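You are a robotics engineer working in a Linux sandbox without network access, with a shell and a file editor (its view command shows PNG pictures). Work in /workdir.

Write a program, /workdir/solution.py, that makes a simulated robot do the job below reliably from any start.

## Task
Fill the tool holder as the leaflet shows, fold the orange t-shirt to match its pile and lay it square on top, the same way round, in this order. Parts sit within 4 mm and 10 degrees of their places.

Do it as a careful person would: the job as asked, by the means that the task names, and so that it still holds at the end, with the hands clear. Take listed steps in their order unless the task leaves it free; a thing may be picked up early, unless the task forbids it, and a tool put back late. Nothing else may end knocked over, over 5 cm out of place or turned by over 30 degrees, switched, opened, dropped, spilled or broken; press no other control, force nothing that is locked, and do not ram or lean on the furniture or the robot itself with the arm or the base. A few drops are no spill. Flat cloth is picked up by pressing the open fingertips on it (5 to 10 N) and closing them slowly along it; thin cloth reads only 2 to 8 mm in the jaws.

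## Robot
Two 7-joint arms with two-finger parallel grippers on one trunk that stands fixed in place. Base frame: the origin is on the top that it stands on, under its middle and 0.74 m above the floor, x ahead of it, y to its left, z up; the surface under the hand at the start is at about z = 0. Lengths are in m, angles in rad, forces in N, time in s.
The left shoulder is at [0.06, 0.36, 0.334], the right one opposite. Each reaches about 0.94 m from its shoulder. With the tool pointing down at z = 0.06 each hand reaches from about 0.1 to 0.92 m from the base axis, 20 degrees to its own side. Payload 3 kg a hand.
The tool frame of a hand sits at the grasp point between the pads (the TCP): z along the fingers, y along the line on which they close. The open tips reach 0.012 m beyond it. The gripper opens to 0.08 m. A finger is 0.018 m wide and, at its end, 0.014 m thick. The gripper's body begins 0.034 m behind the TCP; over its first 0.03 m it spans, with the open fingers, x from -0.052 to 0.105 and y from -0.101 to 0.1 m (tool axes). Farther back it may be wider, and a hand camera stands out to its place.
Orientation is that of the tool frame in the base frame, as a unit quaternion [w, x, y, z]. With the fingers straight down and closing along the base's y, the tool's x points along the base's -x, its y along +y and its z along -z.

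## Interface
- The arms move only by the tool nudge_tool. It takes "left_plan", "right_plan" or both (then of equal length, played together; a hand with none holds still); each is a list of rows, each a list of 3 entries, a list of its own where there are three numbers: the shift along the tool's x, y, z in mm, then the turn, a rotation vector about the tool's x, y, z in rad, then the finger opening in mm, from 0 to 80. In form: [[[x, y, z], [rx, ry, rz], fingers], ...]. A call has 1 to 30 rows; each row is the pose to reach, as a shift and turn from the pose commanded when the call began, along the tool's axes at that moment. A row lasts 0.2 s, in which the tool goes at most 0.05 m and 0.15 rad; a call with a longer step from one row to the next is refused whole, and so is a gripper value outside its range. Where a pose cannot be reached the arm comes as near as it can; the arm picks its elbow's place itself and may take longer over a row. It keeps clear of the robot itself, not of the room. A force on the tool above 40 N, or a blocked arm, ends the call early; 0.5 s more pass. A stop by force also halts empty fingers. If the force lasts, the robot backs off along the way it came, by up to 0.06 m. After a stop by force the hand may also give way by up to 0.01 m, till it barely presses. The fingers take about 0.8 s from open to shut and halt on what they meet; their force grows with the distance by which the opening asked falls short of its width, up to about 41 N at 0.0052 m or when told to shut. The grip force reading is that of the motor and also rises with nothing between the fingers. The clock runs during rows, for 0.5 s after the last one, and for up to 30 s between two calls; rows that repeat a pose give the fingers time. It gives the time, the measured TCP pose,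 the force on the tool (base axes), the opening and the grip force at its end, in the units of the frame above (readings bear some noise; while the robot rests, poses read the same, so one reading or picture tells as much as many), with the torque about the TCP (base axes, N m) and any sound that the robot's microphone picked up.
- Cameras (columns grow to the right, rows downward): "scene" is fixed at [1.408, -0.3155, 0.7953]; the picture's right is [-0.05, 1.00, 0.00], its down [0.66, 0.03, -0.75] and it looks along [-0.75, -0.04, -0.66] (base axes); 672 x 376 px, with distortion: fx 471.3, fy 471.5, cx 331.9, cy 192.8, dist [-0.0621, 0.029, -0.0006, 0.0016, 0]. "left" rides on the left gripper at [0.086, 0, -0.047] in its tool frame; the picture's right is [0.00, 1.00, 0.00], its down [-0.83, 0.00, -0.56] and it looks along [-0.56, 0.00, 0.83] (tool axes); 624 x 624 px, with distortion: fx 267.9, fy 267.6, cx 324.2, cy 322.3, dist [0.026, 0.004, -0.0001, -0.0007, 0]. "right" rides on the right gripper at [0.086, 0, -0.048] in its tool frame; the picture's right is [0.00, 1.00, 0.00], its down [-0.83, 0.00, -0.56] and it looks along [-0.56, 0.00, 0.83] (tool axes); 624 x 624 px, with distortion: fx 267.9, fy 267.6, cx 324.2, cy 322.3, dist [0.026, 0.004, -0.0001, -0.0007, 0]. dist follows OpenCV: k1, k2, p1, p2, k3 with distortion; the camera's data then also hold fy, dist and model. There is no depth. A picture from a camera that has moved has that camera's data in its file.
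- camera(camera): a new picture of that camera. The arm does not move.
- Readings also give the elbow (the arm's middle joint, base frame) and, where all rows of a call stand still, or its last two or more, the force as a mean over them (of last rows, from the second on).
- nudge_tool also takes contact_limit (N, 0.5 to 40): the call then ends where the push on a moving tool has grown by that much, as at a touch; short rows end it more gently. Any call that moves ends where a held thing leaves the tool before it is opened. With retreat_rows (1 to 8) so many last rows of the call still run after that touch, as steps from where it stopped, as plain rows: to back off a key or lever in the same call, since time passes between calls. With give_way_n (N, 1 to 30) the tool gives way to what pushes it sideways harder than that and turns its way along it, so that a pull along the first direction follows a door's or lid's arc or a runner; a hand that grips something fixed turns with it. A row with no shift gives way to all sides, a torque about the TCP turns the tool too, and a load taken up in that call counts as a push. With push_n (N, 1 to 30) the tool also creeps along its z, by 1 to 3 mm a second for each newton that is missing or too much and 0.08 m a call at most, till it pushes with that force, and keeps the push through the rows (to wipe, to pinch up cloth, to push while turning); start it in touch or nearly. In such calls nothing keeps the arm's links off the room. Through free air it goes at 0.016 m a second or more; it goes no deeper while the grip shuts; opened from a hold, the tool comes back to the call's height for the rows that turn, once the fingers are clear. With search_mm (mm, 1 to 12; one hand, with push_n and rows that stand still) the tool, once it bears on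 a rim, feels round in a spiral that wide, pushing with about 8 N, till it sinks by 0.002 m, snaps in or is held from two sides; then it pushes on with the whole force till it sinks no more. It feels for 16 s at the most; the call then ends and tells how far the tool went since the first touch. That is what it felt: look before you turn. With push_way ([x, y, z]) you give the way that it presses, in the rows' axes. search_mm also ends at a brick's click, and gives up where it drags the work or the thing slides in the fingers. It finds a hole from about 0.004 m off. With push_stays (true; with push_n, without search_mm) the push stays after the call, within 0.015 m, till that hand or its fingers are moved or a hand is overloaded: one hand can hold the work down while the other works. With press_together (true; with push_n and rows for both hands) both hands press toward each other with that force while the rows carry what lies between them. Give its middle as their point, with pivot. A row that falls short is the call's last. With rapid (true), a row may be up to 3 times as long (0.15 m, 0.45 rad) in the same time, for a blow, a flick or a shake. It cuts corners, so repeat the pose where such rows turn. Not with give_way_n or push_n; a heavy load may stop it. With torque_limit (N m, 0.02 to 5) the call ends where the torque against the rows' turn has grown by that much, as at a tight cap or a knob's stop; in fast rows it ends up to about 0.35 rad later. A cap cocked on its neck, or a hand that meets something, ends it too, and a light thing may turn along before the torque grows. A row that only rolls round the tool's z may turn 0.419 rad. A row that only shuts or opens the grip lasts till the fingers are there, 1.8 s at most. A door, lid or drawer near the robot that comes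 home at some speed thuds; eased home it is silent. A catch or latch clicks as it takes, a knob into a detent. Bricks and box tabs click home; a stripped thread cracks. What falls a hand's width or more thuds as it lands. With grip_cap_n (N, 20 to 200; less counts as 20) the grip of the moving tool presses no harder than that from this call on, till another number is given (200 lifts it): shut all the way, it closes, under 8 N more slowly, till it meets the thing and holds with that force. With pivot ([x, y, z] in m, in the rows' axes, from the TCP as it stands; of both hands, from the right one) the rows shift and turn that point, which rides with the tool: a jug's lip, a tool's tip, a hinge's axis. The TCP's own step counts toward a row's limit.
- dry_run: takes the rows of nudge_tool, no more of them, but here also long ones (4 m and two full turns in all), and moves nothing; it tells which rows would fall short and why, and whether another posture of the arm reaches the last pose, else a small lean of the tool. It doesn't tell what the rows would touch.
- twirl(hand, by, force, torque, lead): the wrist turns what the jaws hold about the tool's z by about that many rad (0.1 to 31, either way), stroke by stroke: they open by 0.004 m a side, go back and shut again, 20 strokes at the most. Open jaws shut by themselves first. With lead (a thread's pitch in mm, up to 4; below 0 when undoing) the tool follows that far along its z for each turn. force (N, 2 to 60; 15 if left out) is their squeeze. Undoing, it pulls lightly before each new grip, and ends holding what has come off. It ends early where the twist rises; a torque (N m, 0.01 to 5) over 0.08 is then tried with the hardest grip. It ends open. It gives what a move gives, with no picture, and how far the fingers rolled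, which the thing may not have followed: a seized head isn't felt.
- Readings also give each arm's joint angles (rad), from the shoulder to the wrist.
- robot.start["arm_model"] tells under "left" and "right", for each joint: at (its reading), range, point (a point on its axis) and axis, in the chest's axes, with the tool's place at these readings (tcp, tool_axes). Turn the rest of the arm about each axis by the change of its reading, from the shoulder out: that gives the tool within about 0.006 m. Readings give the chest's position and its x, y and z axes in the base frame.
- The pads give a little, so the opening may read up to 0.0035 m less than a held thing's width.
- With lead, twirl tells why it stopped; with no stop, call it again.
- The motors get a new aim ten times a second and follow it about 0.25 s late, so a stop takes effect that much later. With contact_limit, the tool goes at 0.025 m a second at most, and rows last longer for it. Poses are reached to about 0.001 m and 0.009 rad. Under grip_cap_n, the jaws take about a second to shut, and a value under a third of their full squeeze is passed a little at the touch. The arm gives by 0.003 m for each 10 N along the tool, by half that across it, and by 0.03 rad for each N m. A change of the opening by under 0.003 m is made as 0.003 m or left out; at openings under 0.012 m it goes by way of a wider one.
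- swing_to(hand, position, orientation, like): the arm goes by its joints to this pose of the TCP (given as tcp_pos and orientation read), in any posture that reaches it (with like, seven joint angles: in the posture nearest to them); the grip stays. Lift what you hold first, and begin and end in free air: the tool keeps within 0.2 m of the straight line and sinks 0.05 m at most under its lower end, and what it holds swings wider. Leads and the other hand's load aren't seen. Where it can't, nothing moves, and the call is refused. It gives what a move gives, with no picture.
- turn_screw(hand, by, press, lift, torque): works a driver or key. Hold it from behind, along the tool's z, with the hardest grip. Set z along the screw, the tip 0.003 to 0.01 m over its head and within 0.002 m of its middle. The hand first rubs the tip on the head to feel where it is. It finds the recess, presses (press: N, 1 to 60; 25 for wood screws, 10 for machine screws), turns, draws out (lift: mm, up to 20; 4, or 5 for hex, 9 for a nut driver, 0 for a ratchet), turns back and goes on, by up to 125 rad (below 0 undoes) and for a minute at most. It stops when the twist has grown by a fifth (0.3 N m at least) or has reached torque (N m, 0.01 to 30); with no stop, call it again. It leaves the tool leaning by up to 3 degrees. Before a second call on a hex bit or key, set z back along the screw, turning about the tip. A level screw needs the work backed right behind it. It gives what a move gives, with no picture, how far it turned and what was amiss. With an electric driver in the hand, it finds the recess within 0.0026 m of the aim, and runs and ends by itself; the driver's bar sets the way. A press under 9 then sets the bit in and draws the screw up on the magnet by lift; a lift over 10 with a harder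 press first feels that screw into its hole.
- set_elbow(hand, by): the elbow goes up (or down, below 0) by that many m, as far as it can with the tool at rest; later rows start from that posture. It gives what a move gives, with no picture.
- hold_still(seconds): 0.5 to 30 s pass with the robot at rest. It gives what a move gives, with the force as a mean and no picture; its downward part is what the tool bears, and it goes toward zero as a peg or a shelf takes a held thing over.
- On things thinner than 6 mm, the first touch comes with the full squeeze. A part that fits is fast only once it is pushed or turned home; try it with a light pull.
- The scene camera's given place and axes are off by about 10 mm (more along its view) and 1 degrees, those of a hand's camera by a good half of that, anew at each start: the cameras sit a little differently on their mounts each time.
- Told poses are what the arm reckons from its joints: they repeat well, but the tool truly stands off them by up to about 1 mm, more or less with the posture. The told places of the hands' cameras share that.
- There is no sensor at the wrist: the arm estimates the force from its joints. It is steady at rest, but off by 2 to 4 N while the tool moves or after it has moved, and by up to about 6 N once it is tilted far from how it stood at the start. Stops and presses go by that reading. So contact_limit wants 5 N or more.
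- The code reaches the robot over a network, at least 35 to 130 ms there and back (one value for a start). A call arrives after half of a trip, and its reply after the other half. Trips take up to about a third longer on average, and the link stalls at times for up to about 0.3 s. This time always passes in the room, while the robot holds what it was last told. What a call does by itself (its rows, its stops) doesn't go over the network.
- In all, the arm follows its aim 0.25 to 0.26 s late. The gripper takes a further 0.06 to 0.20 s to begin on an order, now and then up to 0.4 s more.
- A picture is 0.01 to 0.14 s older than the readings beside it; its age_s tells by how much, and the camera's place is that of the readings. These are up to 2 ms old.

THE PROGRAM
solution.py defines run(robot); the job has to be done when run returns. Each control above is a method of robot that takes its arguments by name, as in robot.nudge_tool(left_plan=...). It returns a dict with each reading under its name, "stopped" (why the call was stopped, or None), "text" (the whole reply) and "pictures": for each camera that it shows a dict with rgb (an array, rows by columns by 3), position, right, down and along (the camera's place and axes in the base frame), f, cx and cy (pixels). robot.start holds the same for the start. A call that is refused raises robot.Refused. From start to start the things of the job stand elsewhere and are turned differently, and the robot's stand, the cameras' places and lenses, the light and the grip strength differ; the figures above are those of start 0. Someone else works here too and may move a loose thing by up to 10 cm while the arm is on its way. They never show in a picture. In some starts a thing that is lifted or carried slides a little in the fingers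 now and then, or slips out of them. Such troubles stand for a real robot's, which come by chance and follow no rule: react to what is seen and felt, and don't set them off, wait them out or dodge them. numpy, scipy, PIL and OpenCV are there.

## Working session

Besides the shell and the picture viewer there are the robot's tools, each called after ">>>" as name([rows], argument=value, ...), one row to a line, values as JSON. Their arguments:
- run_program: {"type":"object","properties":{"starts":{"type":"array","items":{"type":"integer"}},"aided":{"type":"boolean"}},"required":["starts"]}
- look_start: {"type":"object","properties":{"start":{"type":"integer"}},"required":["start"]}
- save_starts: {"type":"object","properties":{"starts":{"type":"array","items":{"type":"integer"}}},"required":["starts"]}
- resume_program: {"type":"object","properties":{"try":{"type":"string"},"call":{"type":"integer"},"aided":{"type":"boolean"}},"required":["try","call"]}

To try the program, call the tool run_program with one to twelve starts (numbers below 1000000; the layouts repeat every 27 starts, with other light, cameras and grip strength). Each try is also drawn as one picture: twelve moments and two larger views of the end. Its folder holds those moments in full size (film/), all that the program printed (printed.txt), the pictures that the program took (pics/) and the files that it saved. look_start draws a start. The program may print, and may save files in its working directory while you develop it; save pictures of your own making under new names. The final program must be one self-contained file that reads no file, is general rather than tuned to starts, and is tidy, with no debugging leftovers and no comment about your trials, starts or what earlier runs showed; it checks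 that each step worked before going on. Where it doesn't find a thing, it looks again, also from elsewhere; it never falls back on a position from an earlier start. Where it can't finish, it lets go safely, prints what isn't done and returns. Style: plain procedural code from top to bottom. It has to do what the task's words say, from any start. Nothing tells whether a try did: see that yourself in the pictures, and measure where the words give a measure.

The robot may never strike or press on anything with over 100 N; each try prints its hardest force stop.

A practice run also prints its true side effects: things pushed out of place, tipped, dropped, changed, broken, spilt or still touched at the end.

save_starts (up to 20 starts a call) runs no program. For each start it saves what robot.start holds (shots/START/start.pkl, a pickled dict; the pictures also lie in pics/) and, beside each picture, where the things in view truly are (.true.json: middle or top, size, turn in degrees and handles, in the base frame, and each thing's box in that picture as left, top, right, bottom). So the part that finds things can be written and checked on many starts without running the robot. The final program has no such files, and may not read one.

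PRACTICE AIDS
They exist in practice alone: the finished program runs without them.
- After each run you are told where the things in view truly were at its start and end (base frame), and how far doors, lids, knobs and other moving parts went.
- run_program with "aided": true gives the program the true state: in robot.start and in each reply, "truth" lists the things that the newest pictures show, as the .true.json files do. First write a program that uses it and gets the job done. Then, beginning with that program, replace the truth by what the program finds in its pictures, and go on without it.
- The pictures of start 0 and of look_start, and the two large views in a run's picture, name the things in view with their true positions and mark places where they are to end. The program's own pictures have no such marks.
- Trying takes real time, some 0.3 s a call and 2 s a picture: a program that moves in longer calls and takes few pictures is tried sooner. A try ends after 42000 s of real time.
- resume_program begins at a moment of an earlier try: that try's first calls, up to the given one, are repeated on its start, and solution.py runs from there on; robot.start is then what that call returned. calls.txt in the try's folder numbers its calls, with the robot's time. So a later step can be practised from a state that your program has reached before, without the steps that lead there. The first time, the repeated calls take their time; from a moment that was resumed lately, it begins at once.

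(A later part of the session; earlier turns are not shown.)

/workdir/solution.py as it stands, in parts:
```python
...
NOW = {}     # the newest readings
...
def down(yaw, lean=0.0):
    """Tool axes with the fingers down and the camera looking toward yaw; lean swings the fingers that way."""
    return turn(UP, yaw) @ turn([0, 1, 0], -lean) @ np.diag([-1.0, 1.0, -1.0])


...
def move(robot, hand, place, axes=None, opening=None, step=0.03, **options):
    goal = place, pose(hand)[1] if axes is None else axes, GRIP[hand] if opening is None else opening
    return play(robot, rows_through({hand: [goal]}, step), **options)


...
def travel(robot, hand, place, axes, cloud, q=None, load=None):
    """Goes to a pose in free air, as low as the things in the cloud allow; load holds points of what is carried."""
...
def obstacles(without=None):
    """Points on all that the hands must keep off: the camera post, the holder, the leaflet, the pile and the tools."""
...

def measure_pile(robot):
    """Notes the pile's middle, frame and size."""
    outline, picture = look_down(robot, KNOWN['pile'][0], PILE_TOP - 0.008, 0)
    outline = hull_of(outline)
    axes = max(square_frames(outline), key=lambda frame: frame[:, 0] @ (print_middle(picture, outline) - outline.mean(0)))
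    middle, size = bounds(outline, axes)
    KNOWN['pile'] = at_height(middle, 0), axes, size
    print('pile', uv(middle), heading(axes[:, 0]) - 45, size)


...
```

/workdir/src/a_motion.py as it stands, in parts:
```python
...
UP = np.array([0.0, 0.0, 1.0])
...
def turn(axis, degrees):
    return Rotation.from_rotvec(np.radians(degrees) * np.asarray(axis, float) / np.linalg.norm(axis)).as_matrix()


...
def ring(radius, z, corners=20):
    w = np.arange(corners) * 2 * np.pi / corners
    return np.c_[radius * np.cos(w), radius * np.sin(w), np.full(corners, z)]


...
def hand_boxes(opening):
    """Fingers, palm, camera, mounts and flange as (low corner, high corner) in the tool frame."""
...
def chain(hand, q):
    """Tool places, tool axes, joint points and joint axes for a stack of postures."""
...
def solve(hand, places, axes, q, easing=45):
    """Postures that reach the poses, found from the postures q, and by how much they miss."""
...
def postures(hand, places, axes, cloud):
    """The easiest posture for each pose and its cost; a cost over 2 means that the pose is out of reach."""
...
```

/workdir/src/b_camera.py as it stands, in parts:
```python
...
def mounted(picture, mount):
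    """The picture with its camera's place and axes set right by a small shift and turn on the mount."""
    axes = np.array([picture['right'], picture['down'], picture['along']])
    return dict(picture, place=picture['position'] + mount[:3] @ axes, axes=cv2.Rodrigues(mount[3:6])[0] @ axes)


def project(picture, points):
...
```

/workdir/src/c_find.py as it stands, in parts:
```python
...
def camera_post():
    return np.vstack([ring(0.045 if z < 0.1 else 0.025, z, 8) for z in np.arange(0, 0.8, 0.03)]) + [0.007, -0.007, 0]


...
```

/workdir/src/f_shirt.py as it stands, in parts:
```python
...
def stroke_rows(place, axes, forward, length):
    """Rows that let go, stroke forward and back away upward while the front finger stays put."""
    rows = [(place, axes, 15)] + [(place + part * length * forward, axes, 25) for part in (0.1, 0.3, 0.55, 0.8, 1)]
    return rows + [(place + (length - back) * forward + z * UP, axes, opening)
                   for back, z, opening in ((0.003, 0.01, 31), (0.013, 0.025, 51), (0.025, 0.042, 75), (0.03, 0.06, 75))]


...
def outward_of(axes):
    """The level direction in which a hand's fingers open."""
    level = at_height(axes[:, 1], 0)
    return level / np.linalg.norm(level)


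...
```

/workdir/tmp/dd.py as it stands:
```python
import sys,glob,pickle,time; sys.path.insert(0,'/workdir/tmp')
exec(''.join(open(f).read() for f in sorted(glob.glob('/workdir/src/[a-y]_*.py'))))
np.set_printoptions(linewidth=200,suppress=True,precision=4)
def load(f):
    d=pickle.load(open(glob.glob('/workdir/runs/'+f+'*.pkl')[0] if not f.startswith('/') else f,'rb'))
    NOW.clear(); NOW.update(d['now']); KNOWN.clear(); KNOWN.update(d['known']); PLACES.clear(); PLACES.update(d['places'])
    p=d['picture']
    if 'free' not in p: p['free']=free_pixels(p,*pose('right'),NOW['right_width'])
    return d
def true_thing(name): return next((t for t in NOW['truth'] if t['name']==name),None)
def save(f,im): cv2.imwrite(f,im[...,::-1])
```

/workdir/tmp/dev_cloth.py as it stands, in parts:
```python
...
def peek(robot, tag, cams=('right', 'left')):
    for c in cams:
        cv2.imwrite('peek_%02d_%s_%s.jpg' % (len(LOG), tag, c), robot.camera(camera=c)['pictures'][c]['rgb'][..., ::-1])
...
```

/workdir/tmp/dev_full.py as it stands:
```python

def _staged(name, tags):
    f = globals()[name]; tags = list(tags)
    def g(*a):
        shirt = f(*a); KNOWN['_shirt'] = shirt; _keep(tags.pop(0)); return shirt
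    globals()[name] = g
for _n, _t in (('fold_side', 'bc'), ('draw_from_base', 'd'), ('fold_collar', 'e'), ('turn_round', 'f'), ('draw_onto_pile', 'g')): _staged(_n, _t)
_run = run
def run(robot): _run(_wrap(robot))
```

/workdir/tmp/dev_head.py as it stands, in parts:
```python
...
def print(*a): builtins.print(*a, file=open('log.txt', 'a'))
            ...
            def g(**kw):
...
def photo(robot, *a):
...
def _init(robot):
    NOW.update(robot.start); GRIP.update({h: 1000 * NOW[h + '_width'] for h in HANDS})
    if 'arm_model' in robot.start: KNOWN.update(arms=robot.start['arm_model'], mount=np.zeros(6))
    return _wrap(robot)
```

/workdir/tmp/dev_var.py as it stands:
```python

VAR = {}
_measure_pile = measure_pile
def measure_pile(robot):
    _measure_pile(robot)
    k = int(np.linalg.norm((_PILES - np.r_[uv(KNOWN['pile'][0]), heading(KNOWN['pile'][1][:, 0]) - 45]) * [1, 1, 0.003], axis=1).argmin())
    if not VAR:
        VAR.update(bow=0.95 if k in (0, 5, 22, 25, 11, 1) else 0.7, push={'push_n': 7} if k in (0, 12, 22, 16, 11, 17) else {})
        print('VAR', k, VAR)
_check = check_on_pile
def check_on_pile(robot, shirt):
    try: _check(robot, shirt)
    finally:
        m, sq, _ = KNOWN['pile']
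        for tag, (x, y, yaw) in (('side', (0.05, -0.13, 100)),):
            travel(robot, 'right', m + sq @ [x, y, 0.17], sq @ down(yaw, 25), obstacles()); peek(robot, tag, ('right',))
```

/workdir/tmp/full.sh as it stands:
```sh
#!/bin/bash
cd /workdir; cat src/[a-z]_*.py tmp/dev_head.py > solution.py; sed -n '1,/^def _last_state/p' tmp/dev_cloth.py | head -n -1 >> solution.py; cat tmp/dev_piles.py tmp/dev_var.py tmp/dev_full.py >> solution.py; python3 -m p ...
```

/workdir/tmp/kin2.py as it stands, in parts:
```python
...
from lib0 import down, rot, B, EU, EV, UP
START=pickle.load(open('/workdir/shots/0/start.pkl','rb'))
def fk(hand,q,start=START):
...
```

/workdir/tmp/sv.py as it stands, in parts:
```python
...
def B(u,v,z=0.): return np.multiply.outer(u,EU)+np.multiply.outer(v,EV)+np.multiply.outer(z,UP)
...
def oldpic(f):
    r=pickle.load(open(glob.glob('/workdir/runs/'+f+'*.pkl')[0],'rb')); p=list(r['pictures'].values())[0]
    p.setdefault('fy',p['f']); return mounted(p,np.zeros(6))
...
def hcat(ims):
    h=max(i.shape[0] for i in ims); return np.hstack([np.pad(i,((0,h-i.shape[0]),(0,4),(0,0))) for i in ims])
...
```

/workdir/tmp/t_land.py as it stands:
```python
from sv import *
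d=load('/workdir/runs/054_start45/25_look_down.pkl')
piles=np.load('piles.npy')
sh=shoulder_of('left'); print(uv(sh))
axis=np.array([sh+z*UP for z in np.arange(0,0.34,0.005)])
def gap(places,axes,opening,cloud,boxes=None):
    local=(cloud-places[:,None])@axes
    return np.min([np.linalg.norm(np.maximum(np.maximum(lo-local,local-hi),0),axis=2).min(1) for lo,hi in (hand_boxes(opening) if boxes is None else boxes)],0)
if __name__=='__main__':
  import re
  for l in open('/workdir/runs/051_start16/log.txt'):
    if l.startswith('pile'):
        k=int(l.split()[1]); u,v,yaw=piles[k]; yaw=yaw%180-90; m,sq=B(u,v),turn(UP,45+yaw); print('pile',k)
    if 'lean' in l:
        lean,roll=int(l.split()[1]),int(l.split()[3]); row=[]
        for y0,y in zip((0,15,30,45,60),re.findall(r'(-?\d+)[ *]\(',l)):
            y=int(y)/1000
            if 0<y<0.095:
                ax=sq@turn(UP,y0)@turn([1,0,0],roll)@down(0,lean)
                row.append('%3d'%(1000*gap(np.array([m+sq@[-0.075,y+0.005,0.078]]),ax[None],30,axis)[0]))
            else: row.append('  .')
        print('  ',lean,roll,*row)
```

View /workdir/tmp/o.png

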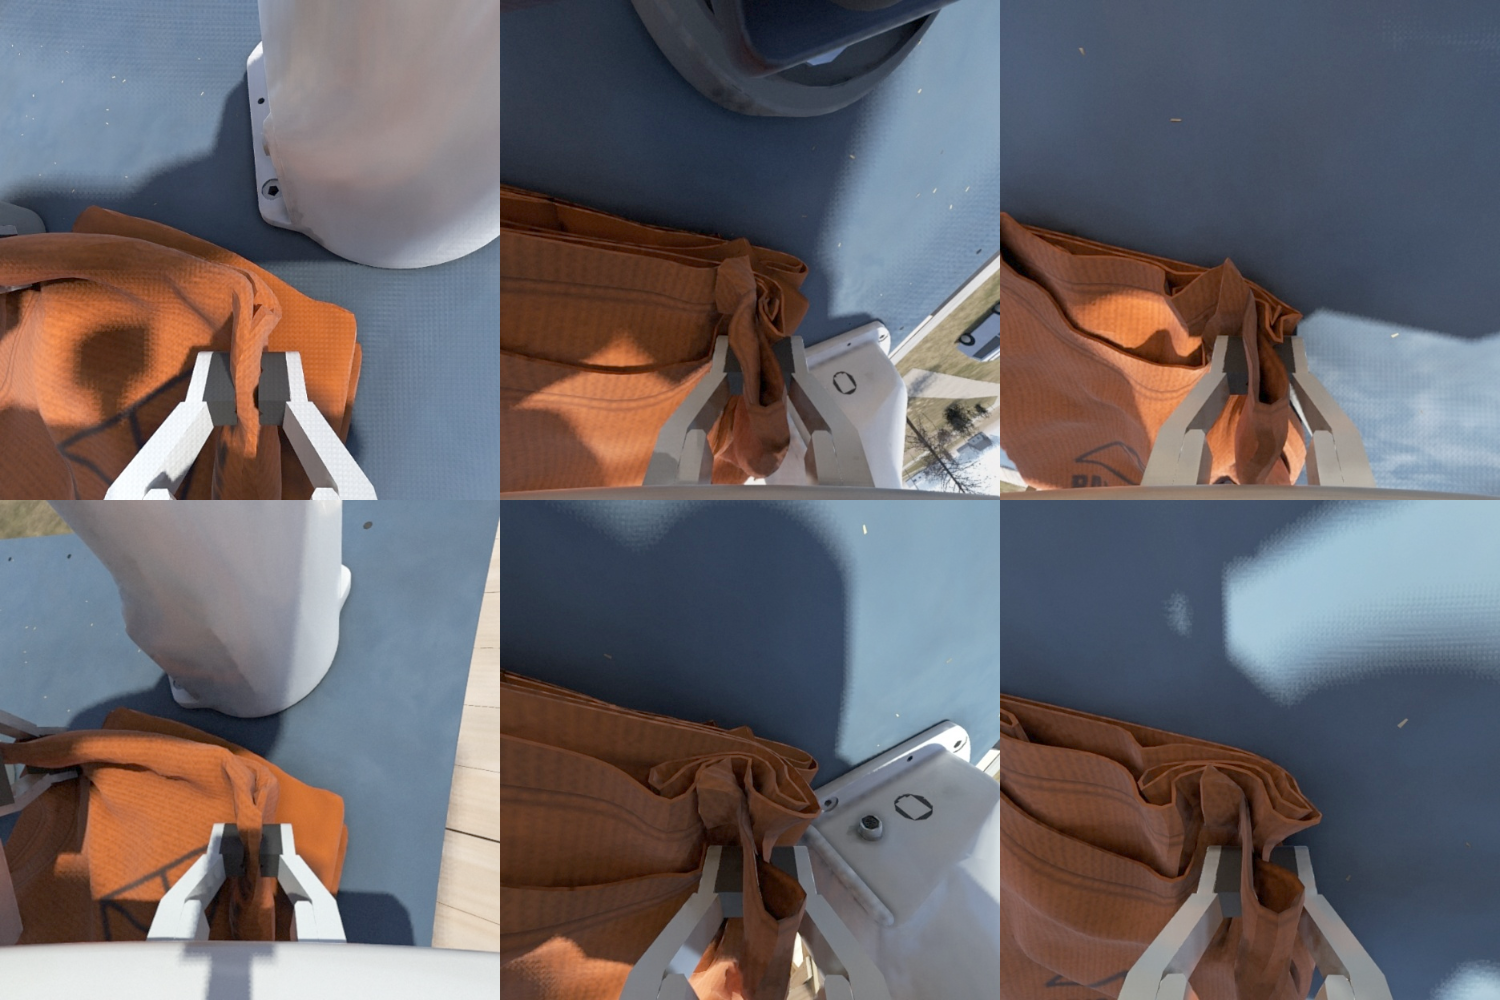

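View /workdir/runs/056_start33/film.png

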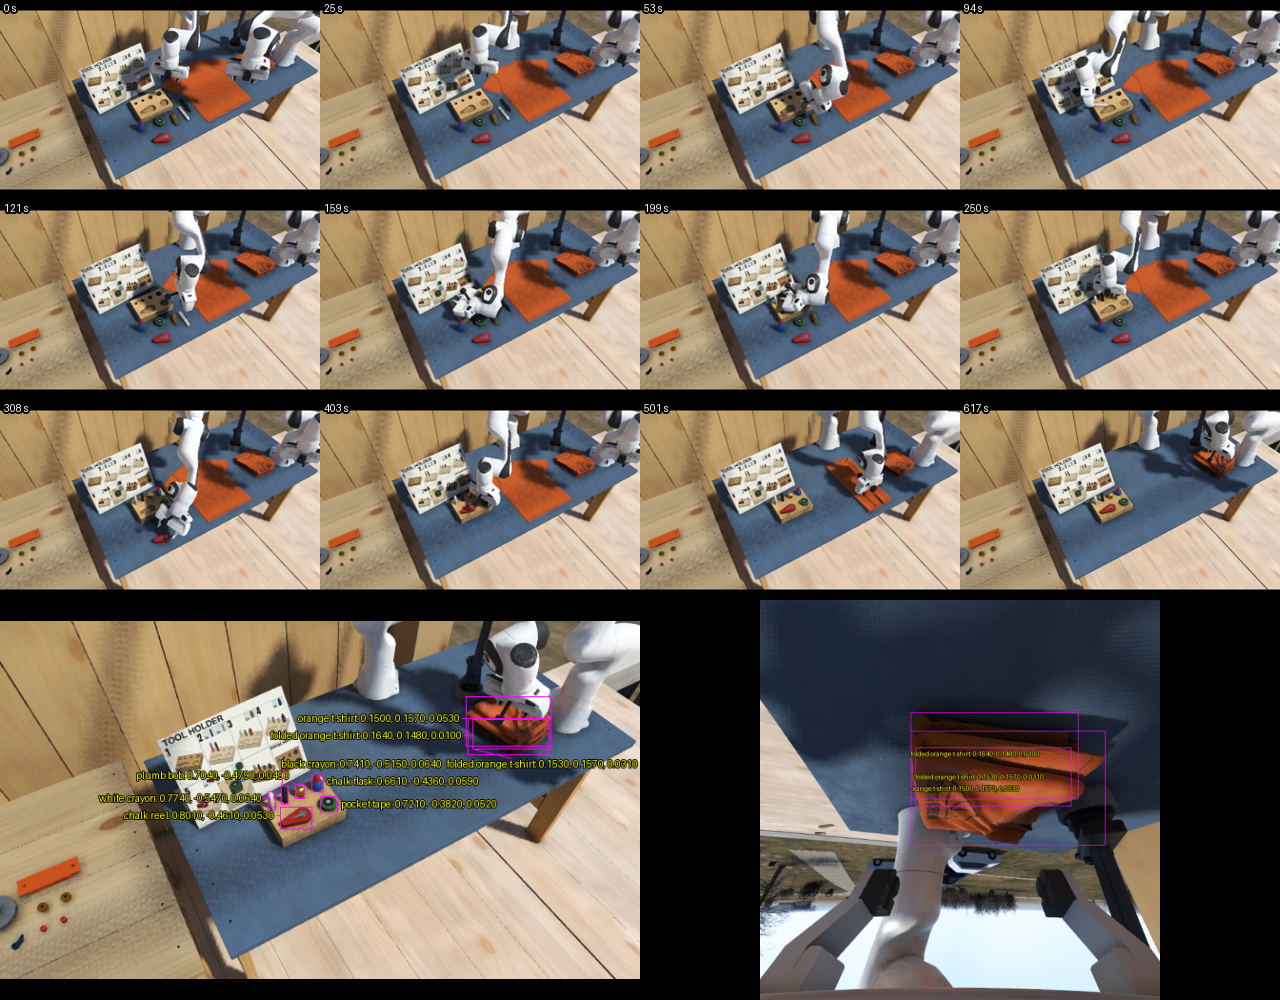

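```bash
cd /workdir; grep -l -i "post" tmp/*.py | head -20; grep -h -i "post" tmp/*.py | grep -v posture | head -20; grep -i -l "trunk\|post\b\|mast" runs/*/log.txt runs/*/printed.txt 2>/dev/null | head; grep -h -i "trunk\|mast" runs/*/log.txt runs/*/printed.txt 2>/dev/null | cut -c1-250 | sort | uniq | head
```

```text
tmp/arm.py
tmp/lib0.py
tmp/lib1.py
tmp/t_far.py
tmp/t_land2.py
tmp/t_land3.py
tmp/t_land4.py
tmp/t_land5.py
tmp/t_reach2.py
tmp/t_seat.py
tmp/tools_only_v1.py
S=surface(30); post=np.array([[0.007,-0.007,z] for z in np.arange(0.1,0.5,0.005)])
            gp=gap(pl,ax,30,post)-0.025
post=np.array([[0.007,-0.007,z] for z in np.arange(0.1,0.5,0.005)])
    g=np.array([[gap(r[0][None],r[1][None],r[2],surface(l[2])@l[1].T+l[0])[0],gap(r[0][None],r[1][None],r[2],post)[0]-0.025,gap(r[0][None],r[1][None],r[2],axis)[0]] for l,r in zip(P['left'],P['right'])])
post=np.array([[0.007,-0.007,z] for z in np.arange(0.1,0.5,0.005)])
    print('pile',k,'base',base[:2],'post',po[:2])
            pg=min(gap(r[0][None],r[1][None],r[2],post)[0] for r in rows)-0.025
post=np.array([[0.007,-0.007,z] for z in np.arange(0.1,0.8,0.005)])
    dd=np.linalg.norm(pts[:,None]-post,axis=2).min(1); return dd.min(),dd.argmin()
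post=obstacles()
    """Points on all that the hands must keep off: the camera post, the holder, the leaflet behind it and the tools."""
```

```bash
cd /workdir/tmp; cat > t_post.py <<'E'
from sv import *
best=[]
for f in glob.glob('/workdir/runs/05[46]*/[0-9]*.pkl'):
    d=pickle.load(open(f,'rb')); p=d['picture']
    pts=np.array([[0.007,-0.007,z] for z in np.arange(0,0.9,0.05)])
    loc=(pts-p['place'])@p['axes'].T; px=project(p,pts); ok=(loc[:,2]>0.05)&(px>0).all(1)&(px[:,0]<624)&(px[:,1]<530)
    if ok.any(): best.append((pts[ok,2].max(),f))
best.sort(reverse=True); print(best[:5])
E
python3 t_post.py
```

```text
[(np.float64(0.2), '/workdir/runs/056_start33/33_look_down.pkl'), (np.float64(0.2), '/workdir/runs/056_start33/31_look_down.pkl'), (np.float64(0.2), '/workdir/runs/054_start45/27_look_down.pkl'), (np.float64(0.2), '/workdir/runs/054_start45/24_look_down.pkl'), (np.float64(0.15000000000000002), '/workdir/runs/056_start43/18_look_down.pkl')]
```

```bash
cd /workdir; cat > tmp/dev_post.py <<'E'

def run(robot):
    robot = _init(robot)
    move(robot, 'left', np.array([0.45, 0.4, 0.3]))
    for k, (p, yaw, lean) in enumerate((((0.40, -0.2, 0.4), 130, 45), ((0.3, -0.05, 0.45), 130, 50))):
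        ok = travel(robot, 'right', np.array(p), down(yaw, lean), obstacles())
        print(ok, NOW['right_joint angles'])
        photo(robot); peek(robot, 'post%d' % k, ('right',))
E
cat src/[a-y]_*.py tmp/dev_head.py > solution.py; sed -n '1,/^def _last_state/p' tmp/dev_cloth.py | head -n -1 >> solution.py; cat tmp/dev_post.py >> solution.py; sed -i "s/^def measure_pile/KNOWN['bench'] = None\ndef measure_pile/" solution.py; cp runs/056_start33/solution.py tmp/fallback_056.py
```

```text
(no output)
```

>>> run_program(starts=[5], aided=true)

```text
start 5: the program ran to its end; ended at 11 s after 9 calls; force stops 0; side effects: none; picture: runs/057_start5/film.png
truly, at the start (base frame, m): chalk reel middle [0.891, -0.337, 0.016], turned 147.0 degrees; pocket tape middle [0.812, -0.389, 0.015], turned 144.0 degrees; plumb bob middle [0.76, -0.316, 0.013], turned 138.0 degrees; white crayon middle [0.713, -0.276, 0.009], turned 137.0 degrees; black crayon middle [0.635, -0.296, 0.009], turned 135.0 degrees; chalk flask middle [0.874, -0.427, 0.051], turned 129.0 degrees; orange t-shirt middle [0.418, -0.19, 0.002], its own corners (two of the hem, then the upper outer ends) [[0.473, 0.122, 0.002], [0.73, -0.136, 0.003], [0.522, -0.474, 0.003], [0.134, -0.086, 0.003]], the middle of its top edge [0.26, -0.349, 0.002], 100% lying open; tool holder leaflet middle [0.521, -0.744, 0.133], turned 118.0 degrees
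truly, at the end (base frame, m): chalk reel middle [0.891, -0.337, 0.016], turned 147.0 degrees; pocket tape middle [0.812, -0.389, 0.015], turned 144.0 degrees; plumb bob middle [0.76, -0.316, 0.013], turned 138.0 degrees; white crayon middle [0.713, -0.276, 0.009], turned 137.0 degrees; black crayon middle [0.635, -0.296, 0.009], turned 135.0 degrees; chalk flask middle [0.874, -0.427, 0.051], turned 129.0 degrees; orange t-shirt middle [0.418, -0.19, 0.002], its own corners (two of the hem, then the upper outer ends) [[0.473, 0.122, 0.002], [0.73, -0.136, 0.003], [0.522, -0.474, 0.003], [0.134, -0.086, 0.003]], the middle of its top edge [0.26, -0.349, 0.002], 100% lying open
```

```bash
cd /workdir; tmp/full.sh; cat runs/057_start5/log.txt; cd tmp; python3 - <<'E'
from sv import *
ims=[]
for f in sorted(glob.glob('/workdir/runs/057_start5/[0-9]*.pkl')):
    p=pickle.load(open(f,'rb'))['picture']; im=p['rgb'].copy()
    for z in np.arange(0,0.95,0.1):
        x,y=project(p,np.array([0.007,-0.007,z])).astype(int); cv2.circle(im,(x,y),2,(0,255,0),-1); cv2.putText(im,'%.1f'%z,(x+25,y),0,0.4,(0,255,0))
    ims.append(im)
save('o.png',hcat(ims))
E
```

```text
True [0.087, -0.339, 0.009, 2.307, 0.628, 1.669, -2.274]
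   0 run None 8.0 None
True [0.576, -0.515, -0.049, 2.409, 0.838, 1.484, -1.916]
   1 run None 10.8 None
```

View /workdir/tmp/o.png

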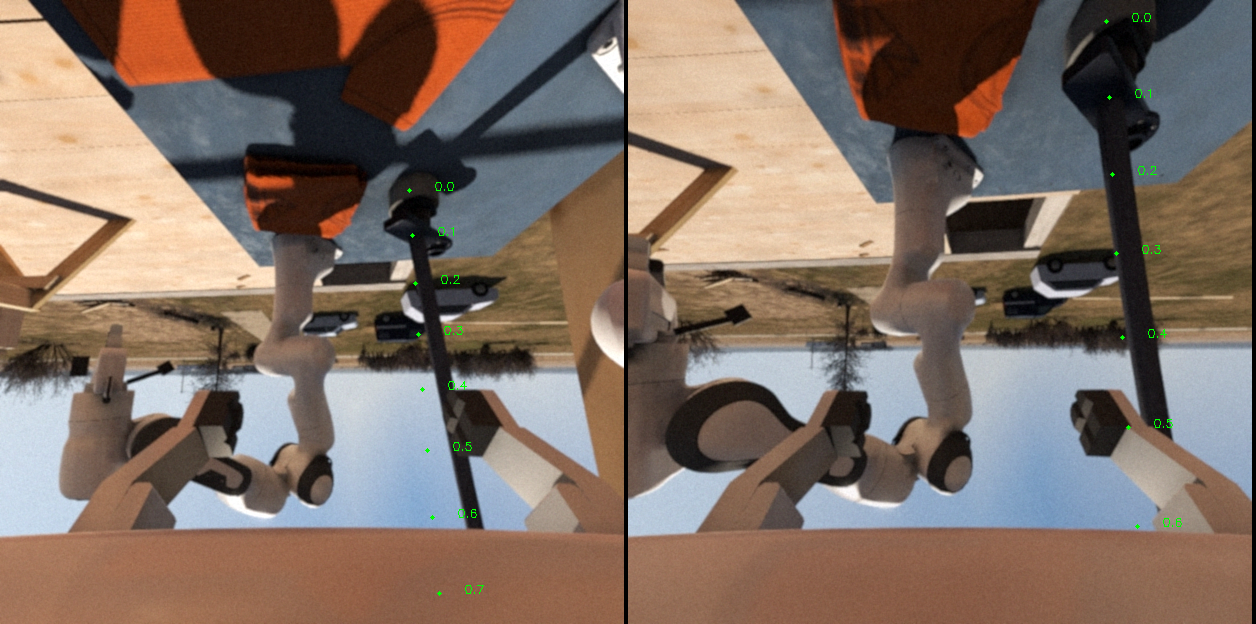

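```bash
cd /workdir/tmp; python3 - <<'E'
from sv import *
import json
p=pickle.load(open('/workdir/shots/0/start.pkl','rb'))['pictures']['scene'] if glob.glob('/workdir/shots/0/start.pkl') else None
print(p and {k:v for k,v in p.items() if k!='rgb'})
p=mounted(p,np.zeros(6)); im=cv2.resize(p['rgb'][:130,420:620],None,fx=5,fy=5,interpolation=cv2.INTER_CUBIC); im=(255*(im/255.)**0.7).astype(np.uint8)
for z in np.arange(0,0.4,0.05):
    x,y=((project(p,np.array([0.007,-0.007,z]))+0.5-[420,0])*5).astype(int); cv2.circle(im,(x,y),2,(0,255,0),-1); cv2.putText(im,'%.2f'%z,(x+45,y),0,0.4,(0,255,0))
save('o.png',im)
E
```

```text
{'position': array([ 1.408 , -0.3155,  0.7953]), 'right': array([-0.0503,  0.9987,  0.    ]), 'down': array([ 0.6569,  0.0331, -0.7532]), 'along': array([-0.7523, -0.0379, -0.6577]), 'f': 471.3, 'cx': 331.9, 'cy': 192.8, 'fy': 471.5, 'dist': array([-0.0621,  0.029 , -0.0006,  0.0016,  0.    ]), 'model': 'radial', 'age_s': 0.061}
```

View /workdir/tmp/o.png

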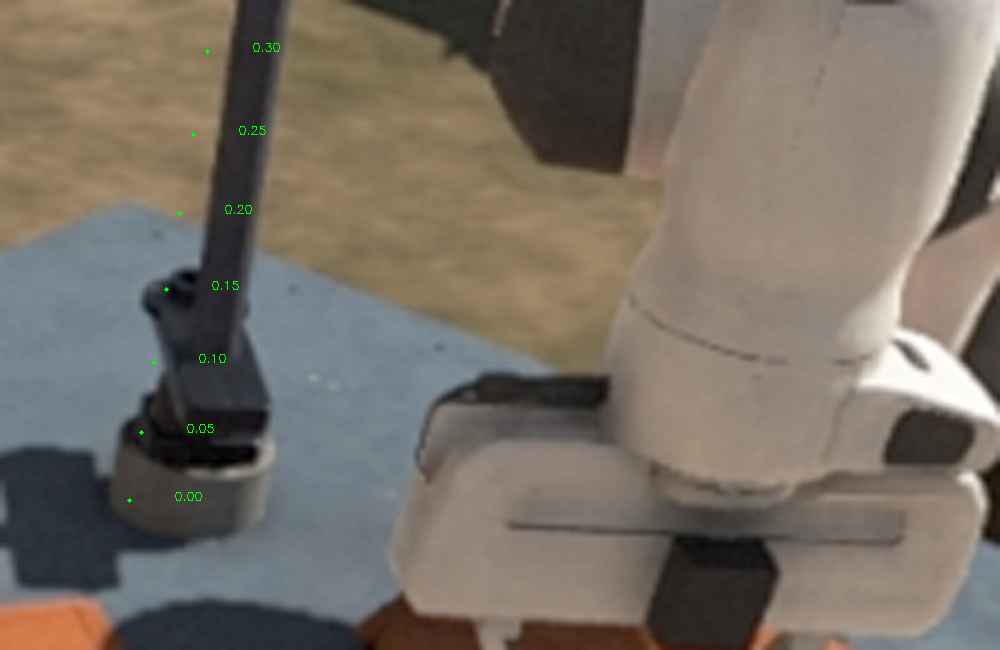

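```bash
cd /workdir/tmp; python3 - <<'E'
from sv import *
obs=[]
for f,rows in zip(sorted(glob.glob('/workdir/runs/057_start5/[0-9]*.pkl')),(list(range(345,385,8))+list(range(465,520,8)),list(range(130,250,10))+list(range(345,385,8)))):
    p=pickle.load(open(f,'rb'))['picture']; g=p['rgb'].astype(float).mean(2)
    for r in rows:
        x0=int(415+(r-235)*0.21) if not obs or f.endswith('00_run.pkl') else int(483+(r-110)*0.135)
        s=g[r,x0-22:x0+23]; dark=np.flatnonzero(s<s[15:30].min()+0.35*(np.percentile(s,85)-s[15:30].min()))
        print(f[-10:],r,x0-22+dark.mean(),len(dark)); obs.append((p,r,x0-22+dark.mean(),len(dark)))
z=np.arange(0.05,0.9,0.002)
def res(x):
    out=[]
    for p,r,c,w in obs:
        px=project(p,np.c_[x[0]+x[1]*z,x[2]+0*z,z]); out.append(np.interp(r,px[:,1],px[:,0])-c)
    return np.r_[out,(x[2]+0.007)*300]
r=least_squares(res,[0,-0.1,0],loss='cauchy'); print(r.x,r.fun.round(1))
E
```

```text
00_run.pkl 345 434.5882352941176 17
00_run.pkl 353 440.57142857142856 14
00_run.pkl 361 445.03846153846155 26
00_run.pkl 369 447.25 20
00_run.pkl 377 443.5 16
00_run.pkl 465 461.5 16
00_run.pkl 473 463.5 16
00_run.pkl 481 464.5 16
00_run.pkl 489 466.5 16
00_run.pkl 497 468.5 16
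00_run.pkl 505 470.0 15
00_run.pkl 513 472.0 15
01_run.pkl 130 487.2962962962963 27
01_run.pkl 140 490.8787878787879 33
01_run.pkl 150 488.0 31
01_run.pkl 160 487.5 28
01_run.pkl 170 489.0 29
01_run.pkl 180 490.5 28
01_run.pkl 190 492.0 27
01_run.pkl 200 494.0 25
01_run.pkl 210 495.0 27
01_run.pkl 220 496.5 26
01_run.pkl 230 498.5 26
01_run.pkl 240 500.0 25
01_run.pkl 345 517.0 23
01_run.pkl 353 516.0 27
01_run.pkl 361 517.0 27
01_run.pkl 369 518.5 26
01_run.pkl 377 520.0 27
[ 0.0026 -0.2377  0.0006] [ 2.5 -1.9 -4.8 -5.4 -0.   0.1 -0.2  0.5  0.2 -0.1  0.1 -0.2 -2.4 -4.8 -0.6  1.1  0.9  0.7  0.5 -0.1  0.2  0.1 -0.5 -0.7 -2.1  0.1  0.4  0.1 -0.1  2.3]
```

```bash
cd /workdir; cat > tmp/dev_post.py <<'E'

def run(robot):
    robot = _init(robot)
    move(robot, 'right', np.array([0.6, -0.45, 0.3]))
    for k, (p, yaw, lean) in enumerate((((0.42, 0.2, 0.4), 215, 45), ((0.28, 0.15, 0.45), 225, 50), ((0.38, -0.05, 0.45), 185, 50))):
        ok = travel(robot, 'left', np.array(p), down(yaw, lean), obstacles())
        print(ok, NOW['left_joint angles'])
        time.sleep(0.3)
        pickle.dump(dict(picture=mounted(robot.camera(camera='left')['pictures']['left'], np.zeros(6))), open('%02d_left.pkl' % k, 'wb'))
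E
cat src/[a-y]_*.py tmp/dev_head.py > solution.py; sed -n '1,/^def _last_state/p' tmp/dev_cloth.py | head -n -1 >> solution.py; cat tmp/dev_post.py >> solution.py
```

```text
(no output)
```

>>> run_program(starts=[5], aided=true)

```text
start 5: the program ran to its end; ended at 15 s after 11 calls; force stops 0; side effects: none; picture: runs/058_start5/film.png
truly, at the start (base frame, m): chalk reel middle [0.891, -0.337, 0.016], turned 147.0 degrees; pocket tape middle [0.812, -0.389, 0.015], turned 144.0 degrees; plumb bob middle [0.76, -0.316, 0.013], turned 138.0 degrees; white crayon middle [0.713, -0.276, 0.009], turned 137.0 degrees; black crayon middle [0.635, -0.296, 0.009], turned 135.0 degrees; chalk flask middle [0.874, -0.427, 0.051], turned 129.0 degrees; orange t-shirt middle [0.418, -0.19, 0.002], its own corners (two of the hem, then the upper outer ends) [[0.473, 0.122, 0.002], [0.73, -0.136, 0.003], [0.522, -0.474, 0.003], [0.134, -0.086, 0.003]], the middle of its top edge [0.26, -0.349, 0.002], 100% lying open; tool holder leaflet middle [0.521, -0.744, 0.133], turned 118.0 degrees
truly, at the end (base frame, m): chalk reel middle [0.891, -0.337, 0.016], turned 147.0 degrees; pocket tape middle [0.812, -0.389, 0.015], turned 144.0 degrees; plumb bob middle [0.76, -0.316, 0.013], turned 138.0 degrees; white crayon middle [0.713, -0.276, 0.009], turned 137.0 degrees; black crayon middle [0.635, -0.296, 0.009], turned 135.0 degrees; chalk flask middle [0.874, -0.427, 0.051], turned 129.0 degrees; orange t-shirt middle [0.418, -0.19, 0.002], its own corners (two of the hem, then the upper outer ends) [[0.473, 0.122, 0.002], [0.73, -0.136, 0.003], [0.522, -0.474, 0.003], [0.134, -0.086, 0.003]], the middle of its top edge [0.26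, -0.349, 0.002], 100% lying open; tool holder leaflet middle [0.521, -0.744, 0.133], turned 118.0 degrees
```

```bash
cd /workdir; tmp/full.sh; cat runs/058_start5/log.txt; cd tmp; python3 - <<'E'
from sv import *
ims=[]
for f in sorted(glob.glob('/workdir/runs/058_start5/[0-9]*.pkl')):
    p=pickle.load(open(f,'rb'))['picture']; im=p['rgb'].copy()
    for z in np.arange(0,0.95,0.1):
        x,y=project(p,np.array([0.007,-0.007,z])).astype(int); cv2.circle(im,(x,y),2,(0,255,0),-1); cv2.putText(im,'%.1f'%z,(x+25,y),0,0.4,(0,255,0))
        x,y=project(p,np.array([0.0026-0.2377*z,0.0006,z])).astype(int); cv2.circle(im,(x,y),2,(255,0,0),-1)
    ims.append(im)
save('o.png',hcat(ims))
E
```

```text
True [0.136, -0.18, 0.002, 2.129, 0.515, 1.791, -2.436]
True [0.258, -0.654, -0.007, 2.48, 0.74, 1.782, -2.115]
True [0.583, 0.243, 0.084, 1.524, 0.602, 2.009, -2.3]
```

View /workdir/tmp/o.png

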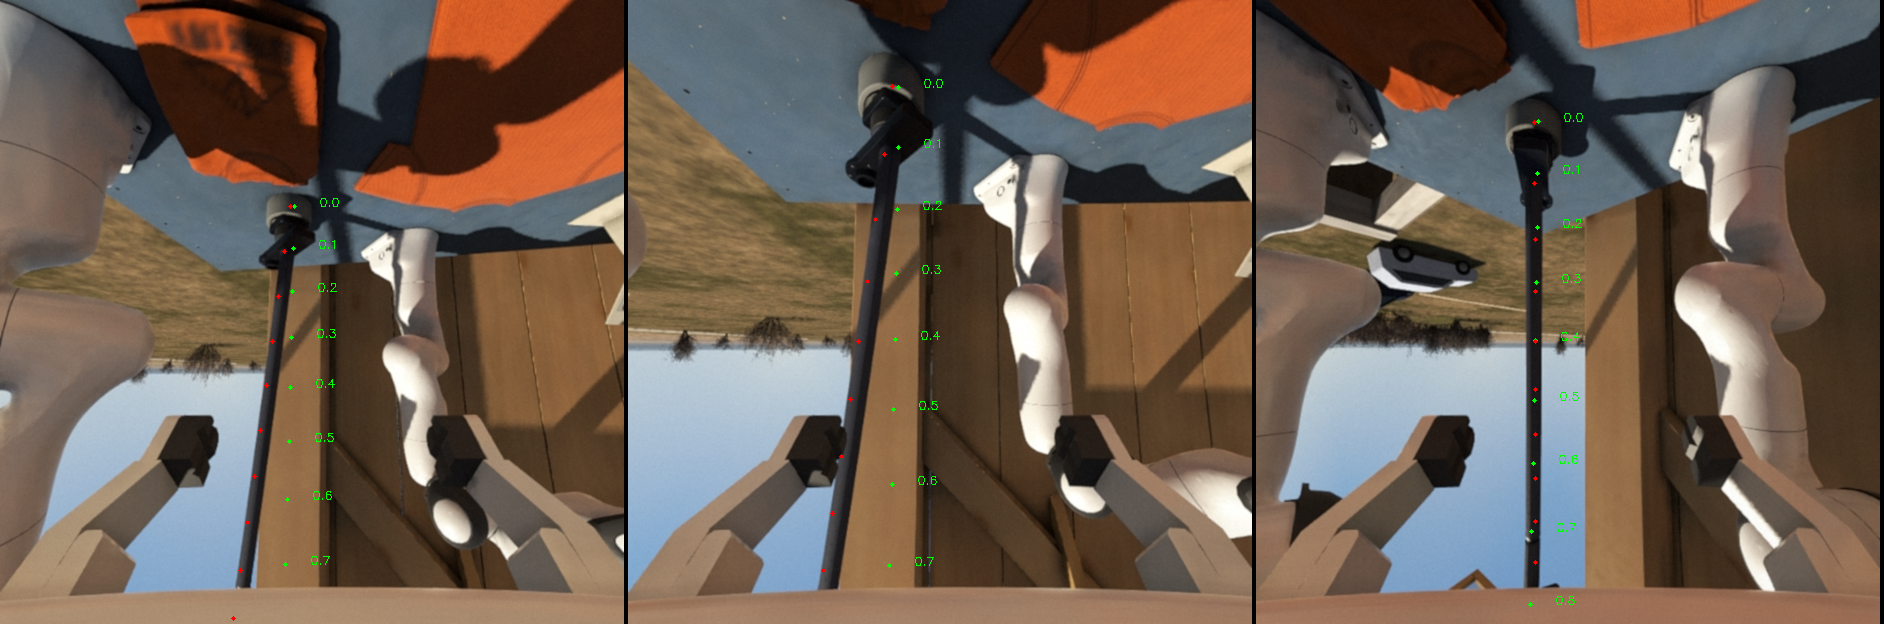

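```bash
cd /workdir; python3 - <<'E'
s=open('src/c_find.py').read()
s=s.replace("""    return np.vstack([ring(0.045 if z < 0.1 else 0.025, z, 8) for z in np.arange(0, 0.8, 0.03)]) + [0.007, -0.007, 0]
""","""    foot = [ring(0.046, z, 12) + [0.006, -0.002, 0] for z in (0, 0.03, 0.06, 0.09)]
    return np.vstack(foot + [ring(0.02, z, 8) + [0.004 - 0.225 * z, 0, 0] for z in np.arange(0.1, 0.8, 0.025)])
""")
open('src/c_find.py','w').write(s)
E
cd tmp; cat > t_land4.py <<'E'
from t_land import *
def surface(opening):
    return np.vstack([np.array(np.meshgrid(*[np.linspace(a,b,2+int((b-a)/0.015)) for a,b in zip(lo,hi)])).reshape(3,-1).T for lo,hi in hand_boxes(opening)])
post=camera_post(); pole=np.array([[0.004-0.225*z,0,z] for z in np.arange(0.1,0.8,0.005)])
left=turn(UP,20)@turn([0,1,0],15)@down(-90,-45)
def fore(q):
    tips,tool,points,hinges=chain('right',q[None]); e,w=points[0,3],points[0,5]
    pts=np.vstack([np.linspace(e,w,20),w+hinges[0,5]*0.06,w-hinges[0,5]*0.06,points[0,6],tips[0]-0.21*tool[0,:,2]])
    return np.linalg.norm(pts[:,None]-pole,axis=2).min()
S=surface(0)
if __name__=='__main__':
 for k in (18,11,4,5,0,12,1,17,2,6,9,10,21,16):
    u,v,yaw=piles[k]; yaw=yaw%180-90; m,sq=B(u,v),turn(UP,45+yaw)
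    p0=m+sq@[-0.078,0.059-0.33,0.03]; q0=postures('right',p0[None],(sq@down(8,-8))[None],camera_post())[0]
    print('pile',k,'q3',q0[0,2].round(2))
    L=S@(sq@left).T+m+sq@[0.082,0.062,0.075]
    for roll in (0,10,20):
      row=[]
      for yw in (8,18):
        for lean in (-8,0,8,16):
            ax=sq@turn(UP,yw)@turn([1,0,0],roll)@down(0,lean); p=m+sq@[-0.078,0.059,0.075]; o=outward_of(ax)
            ok=-1
            for ln in np.arange(0,0.041,0.005):
                rows=stroke_rows(p,ax,o,ln)
                if min(gap(r[0][None],r[1][None],r[2],axis)[0] for r in rows)>=0.097: ok=ln
            rows=stroke_rows(p,ax,o,max(ok,0))
            pg=min(gap(r[0][None],r[1][None],r[2],post)[0] for r in rows)
            hg=gap(p[None],ax[None],0,L)[0]
            q=solve('right',rows[5][0][None],ax[None],q0,20)[0][0]
            row.append('%3d/%3d/%3d '%(1000*ok if ok>=0 else -1,1000*pg,1000*fore(q)))
        row.append('|')
      print('   roll %2d'%roll,*row)
E
python3 t_land4.py
```

```text
[0.297  0.2121]
pile 18 q3 -1.08
   roll  0  -1/ 81/ 75   -1/ 76/ 62   -1/ 69/ 52   -1/ 60/ 44  |  -1/ 73/ 76    5/ 64/ 61   35/ 59/ 36   40/ 56/ 25  |
   roll 10  -1/ 76/ 87   -1/ 71/ 68   -1/ 62/ 50   -1/ 55/ 31  |  -1/ 65/ 90   15/ 58/ 66   40/ 55/ 37   40/ 52/ 19  |
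   roll 20  -1/ 69/ 96   -1/ 64/ 74    0/ 56/ 50    5/ 53/ 24  |   5/ 57/102   25/ 52/ 72   40/ 49/ 41   40/ 46/ 19  |
pile 11 q3 -0.71
   roll  0  -1/ 86/112   -1/ 77/ 95   -1/ 68/ 75   -1/ 60/ 54  |  -1/ 77/112   -1/ 66/ 98   -1/ 60/ 80   10/ 54/ 55  |
   roll 10  -1/ 78/125   -1/ 72/106   -1/ 65/ 84   -1/ 58/ 60  |  -1/ 72/128   -1/ 62/112   -1/ 57/ 91   20/ 50/ 59  |
   roll 20  -1/ 71/135   -1/ 66/113   -1/ 62/ 89   -1/ 57/ 62  |  -1/ 67/141   -1/ 59/122    5/ 54/ 99   30/ 46/ 67  |
pile 4 q3 -1.1
   roll  0  -1/ 76/ 83   -1/ 68/ 71   -1/ 60/ 61   -1/ 51/ 53  |  -1/ 65/ 84    0/ 54/ 72   10/ 48/ 57   40/ 44/ 34  |
   roll 10  -1/ 68/ 96   -1/ 62/ 78   -1/ 56/ 59    0/ 49/ 40  |  -1/ 58/ 99    5/ 49/ 80   20/ 44/ 55   40/ 40/ 28  |
   roll 20  -1/ 60/106    0/ 56/ 85    5/ 54/ 59   10/ 52/ 32  |   5/ 52/112   15/ 44/ 87   30/ 40/ 57   40/ 35/ 30  |
pile 5 q3 -1.07
   roll  0  -1/ 60/ 83   15/ 50/ 65   25/ 44/ 50   40/ 43/ 35  |   0/ 52/ 83   40/ 38/ 53   40/ 29/ 43   40/ 25/ 33  |
   roll 10  10/ 52/ 93   20/ 44/ 70   35/ 41/ 46   40/ 39/ 25  |  30/ 47/ 85   40/ 34/ 64   40/ 27/ 46   40/ 22/ 25  |
   roll 20  20/ 45/ 98   30/ 38/ 74   40/ 35/ 47   40/ 33/ 24  |  40/ 42/ 93   40/ 30/ 76   40/ 24/ 55   40/ 18/ 33  |
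pile 0 q3 -0.09
   roll  0  -1/ 83/184   -1/ 72/152   -1/ 65/123   -1/ 58/ 98  |  -1/ 84/183    5/ 73/151   30/ 66/118   40/ 58/ 90  |
   roll 10  -1/ 80/189   -1/ 70/157   -1/ 64/126    0/ 56/ 97  |  -1/ 84/194   25/ 72/157   40/ 65/123   40/ 58/ 95  |
   roll 20  -1/ 78/203   -1/ 68/173    0/ 62/145   10/ 54/113  |   5/ 83/211   40/ 71/170   40/ 65/143   40/ 56/116  |
pile 12 q3 -0.08
   roll  0  -1/ 76/170   -1/ 65/138   -1/ 58/109    0/ 51/ 84  |  -1/ 72/169   10/ 60/137   40/ 52/107   40/ 46/ 81  |
   roll 10  -1/ 70/171   -1/ 61/138   -1/ 56/107   10/ 49/ 79  |  -1/ 69/177   30/ 58/140   40/ 51/108   40/ 44/ 81  |
   roll 20  -1/ 65/183    0/ 57/152    5/ 52/122   20/ 45/ 93  |  15/ 67/189   40/ 57/153   40/ 50/125   40/ 42/ 98  |
pile 1 q3 -1.04
   roll  0  -1/ 52/ 85   40/ 40/ 55   40/ 33/ 45   40/ 31/ 37  |  15/ 46/ 77   40/ 31/ 55   40/ 20/ 45   40/ 15/ 33  |
   roll 10  25/ 45/ 87   40/ 34/ 63   40/ 29/ 44   40/ 27/ 24  |  40/ 42/ 83   40/ 28/ 66   40/ 18/ 47   40/ 12/ 25  |
   roll 20  40/ 38/ 91   40/ 28/ 72   40/ 24/ 49   40/ 22/ 25  |  40/ 35/ 96   40/ 25/ 78   40/ 17/ 58   40/ 11/ 36  |
pile 17 q3 -1.07
   roll  0  -1/ 72/ 97   -1/ 62/ 84   -1/ 55/ 74   -1/ 48/ 64  |  -1/ 64/ 99    0/ 53/ 85    5/ 46/ 72   15/ 41/ 56  |
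   roll 10  -1/ 66/113    0/ 57/ 96    0/ 52/ 76    5/ 46/ 54  |   0/ 59/115   10/ 49/ 96   15/ 43/ 75   25/ 38/ 50  |
   roll 20   5/ 59/124   10/ 53/102   10/ 48/ 79   15/ 41/ 52  |  10/ 54/128   20/ 45/106   25/ 40/ 82   35/ 33/ 54  |
pile 2 q3 -0.66
   roll  0  20/ 45/103   40/ 31/ 78   40/ 21/ 59   40/ 18/ 37  |  20/ 44/102   40/ 29/ 77   40/ 16/ 61   40/ 10/ 39  |
   roll 10  40/ 40/107   40/ 26/ 88   40/ 18/ 65   40/ 14/ 40  |  40/ 38/107   40/ 24/ 89   40/ 16/ 67   40/ 10/ 42  |
   roll 20  40/ 35/117   40/ 22/ 94   40/ 15/ 70   40/ 10/ 38  |  40/ 33/121   40/ 19/100   40/ 12/ 77   40/  9/ 41  |
pile 6 q3 -0.09
   roll  0  40/ 36/104   40/ 20/ 72   40/  6/ 45   40/  0/ 18  |  40/ 35/ 97   40/ 20/ 65   40/  6/ 40   40/  0/ 13  |
   roll 10  40/ 31/108   40/ 17/ 75   40/  4/ 44   40/  0/ 21  |  40/ 32/106   40/ 17/ 75   40/  4/ 45   40/  0/ 21  |
   roll 20  40/ 27/123   40/ 13/ 94   40/  0/ 68   40/  0/ 42  |  40/ 27/125   40/ 13/ 98   40/  0/ 74   40/  0/ 50  |
pile 9 q3 -0.09
   roll  0  40/ 12/ 78   40/  6/ 53   40/  0/ 44   40/  0/ 31  |  40/ 12/ 71   40/  9/ 50   40/  2/ 47   40/  0/ 36  |
   roll 10  40/ 12/ 92   40/  6/ 64   40/  0/ 39   40/  0/ 19  |  40/ 19/ 89   40/ 14/ 64   40/  3/ 43   40/  0/ 27  |
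   roll 20  40/ 16/116   40/ 11/ 91   40/  0/ 70   40/  0/ 42  |  40/ 25/116   40/ 13/ 94   40/  0/ 77   40/  0/ 60  |
pile 10 q3 -0.09
   roll  0  40/ 29/ 94   40/ 20/ 65   40/  5/ 44   40/  0/ 23  |  40/ 23/ 87   40/ 16/ 59   40/  6/ 44   40/  0/ 26  |
   roll 10  40/ 29/104   40/ 17/ 72   40/  4/ 43   40/  0/ 16  |  40/ 23/101   40/ 17/ 72   40/  4/ 46   40/  0/ 22  |
   roll 20  40/ 26/123   40/ 13/ 95   40/  1/ 71   40/  0/ 39  |  40/ 26/124   40/ 14/ 99   40/  1/ 78   40/  0/ 55  |
pile 21 q3 -1.03
   roll  0  40/ 38/ 79   40/ 22/ 69   40/  6/ 57   40/  0/ 46  |  40/ 36/ 78   40/ 20/ 68   40/  6/ 55   40/  0/ 39  |
   roll 10  40/ 32/ 93   40/ 19/ 75   40/  4/ 54   40/  0/ 30  |  40/ 32/ 95   40/ 17/ 78   40/  3/ 58   40/  0/ 33  |
   roll 20  40/ 27/107   40/ 13/ 86   40/  3/ 63   40/  0/ 29  |  40/ 28/109   40/ 14/ 93   40/  0/ 71   40/  0/ 40  |
pile 16 q3 -0.09
   roll  0  40/ 26/ 88   40/ 20/ 67   40/  5/ 61   40/  0/ 43  |  40/ 31/ 81   40/ 20/ 65   40/  5/ 63   40/  0/ 39  |
   roll 10  40/ 32/106   40/ 18/ 81   40/  2/ 59   40/  0/ 39  |  40/ 33/103   40/ 19/ 81   40/  4/ 63   40/  0/ 46  |
   roll 20  40/ 29/133   40/ 14/110   40/  0/ 92   40/  0/ 73  |  40/ 34/133   40/ 19/113   40/  4/ 98   40/  0/ 88  |
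```

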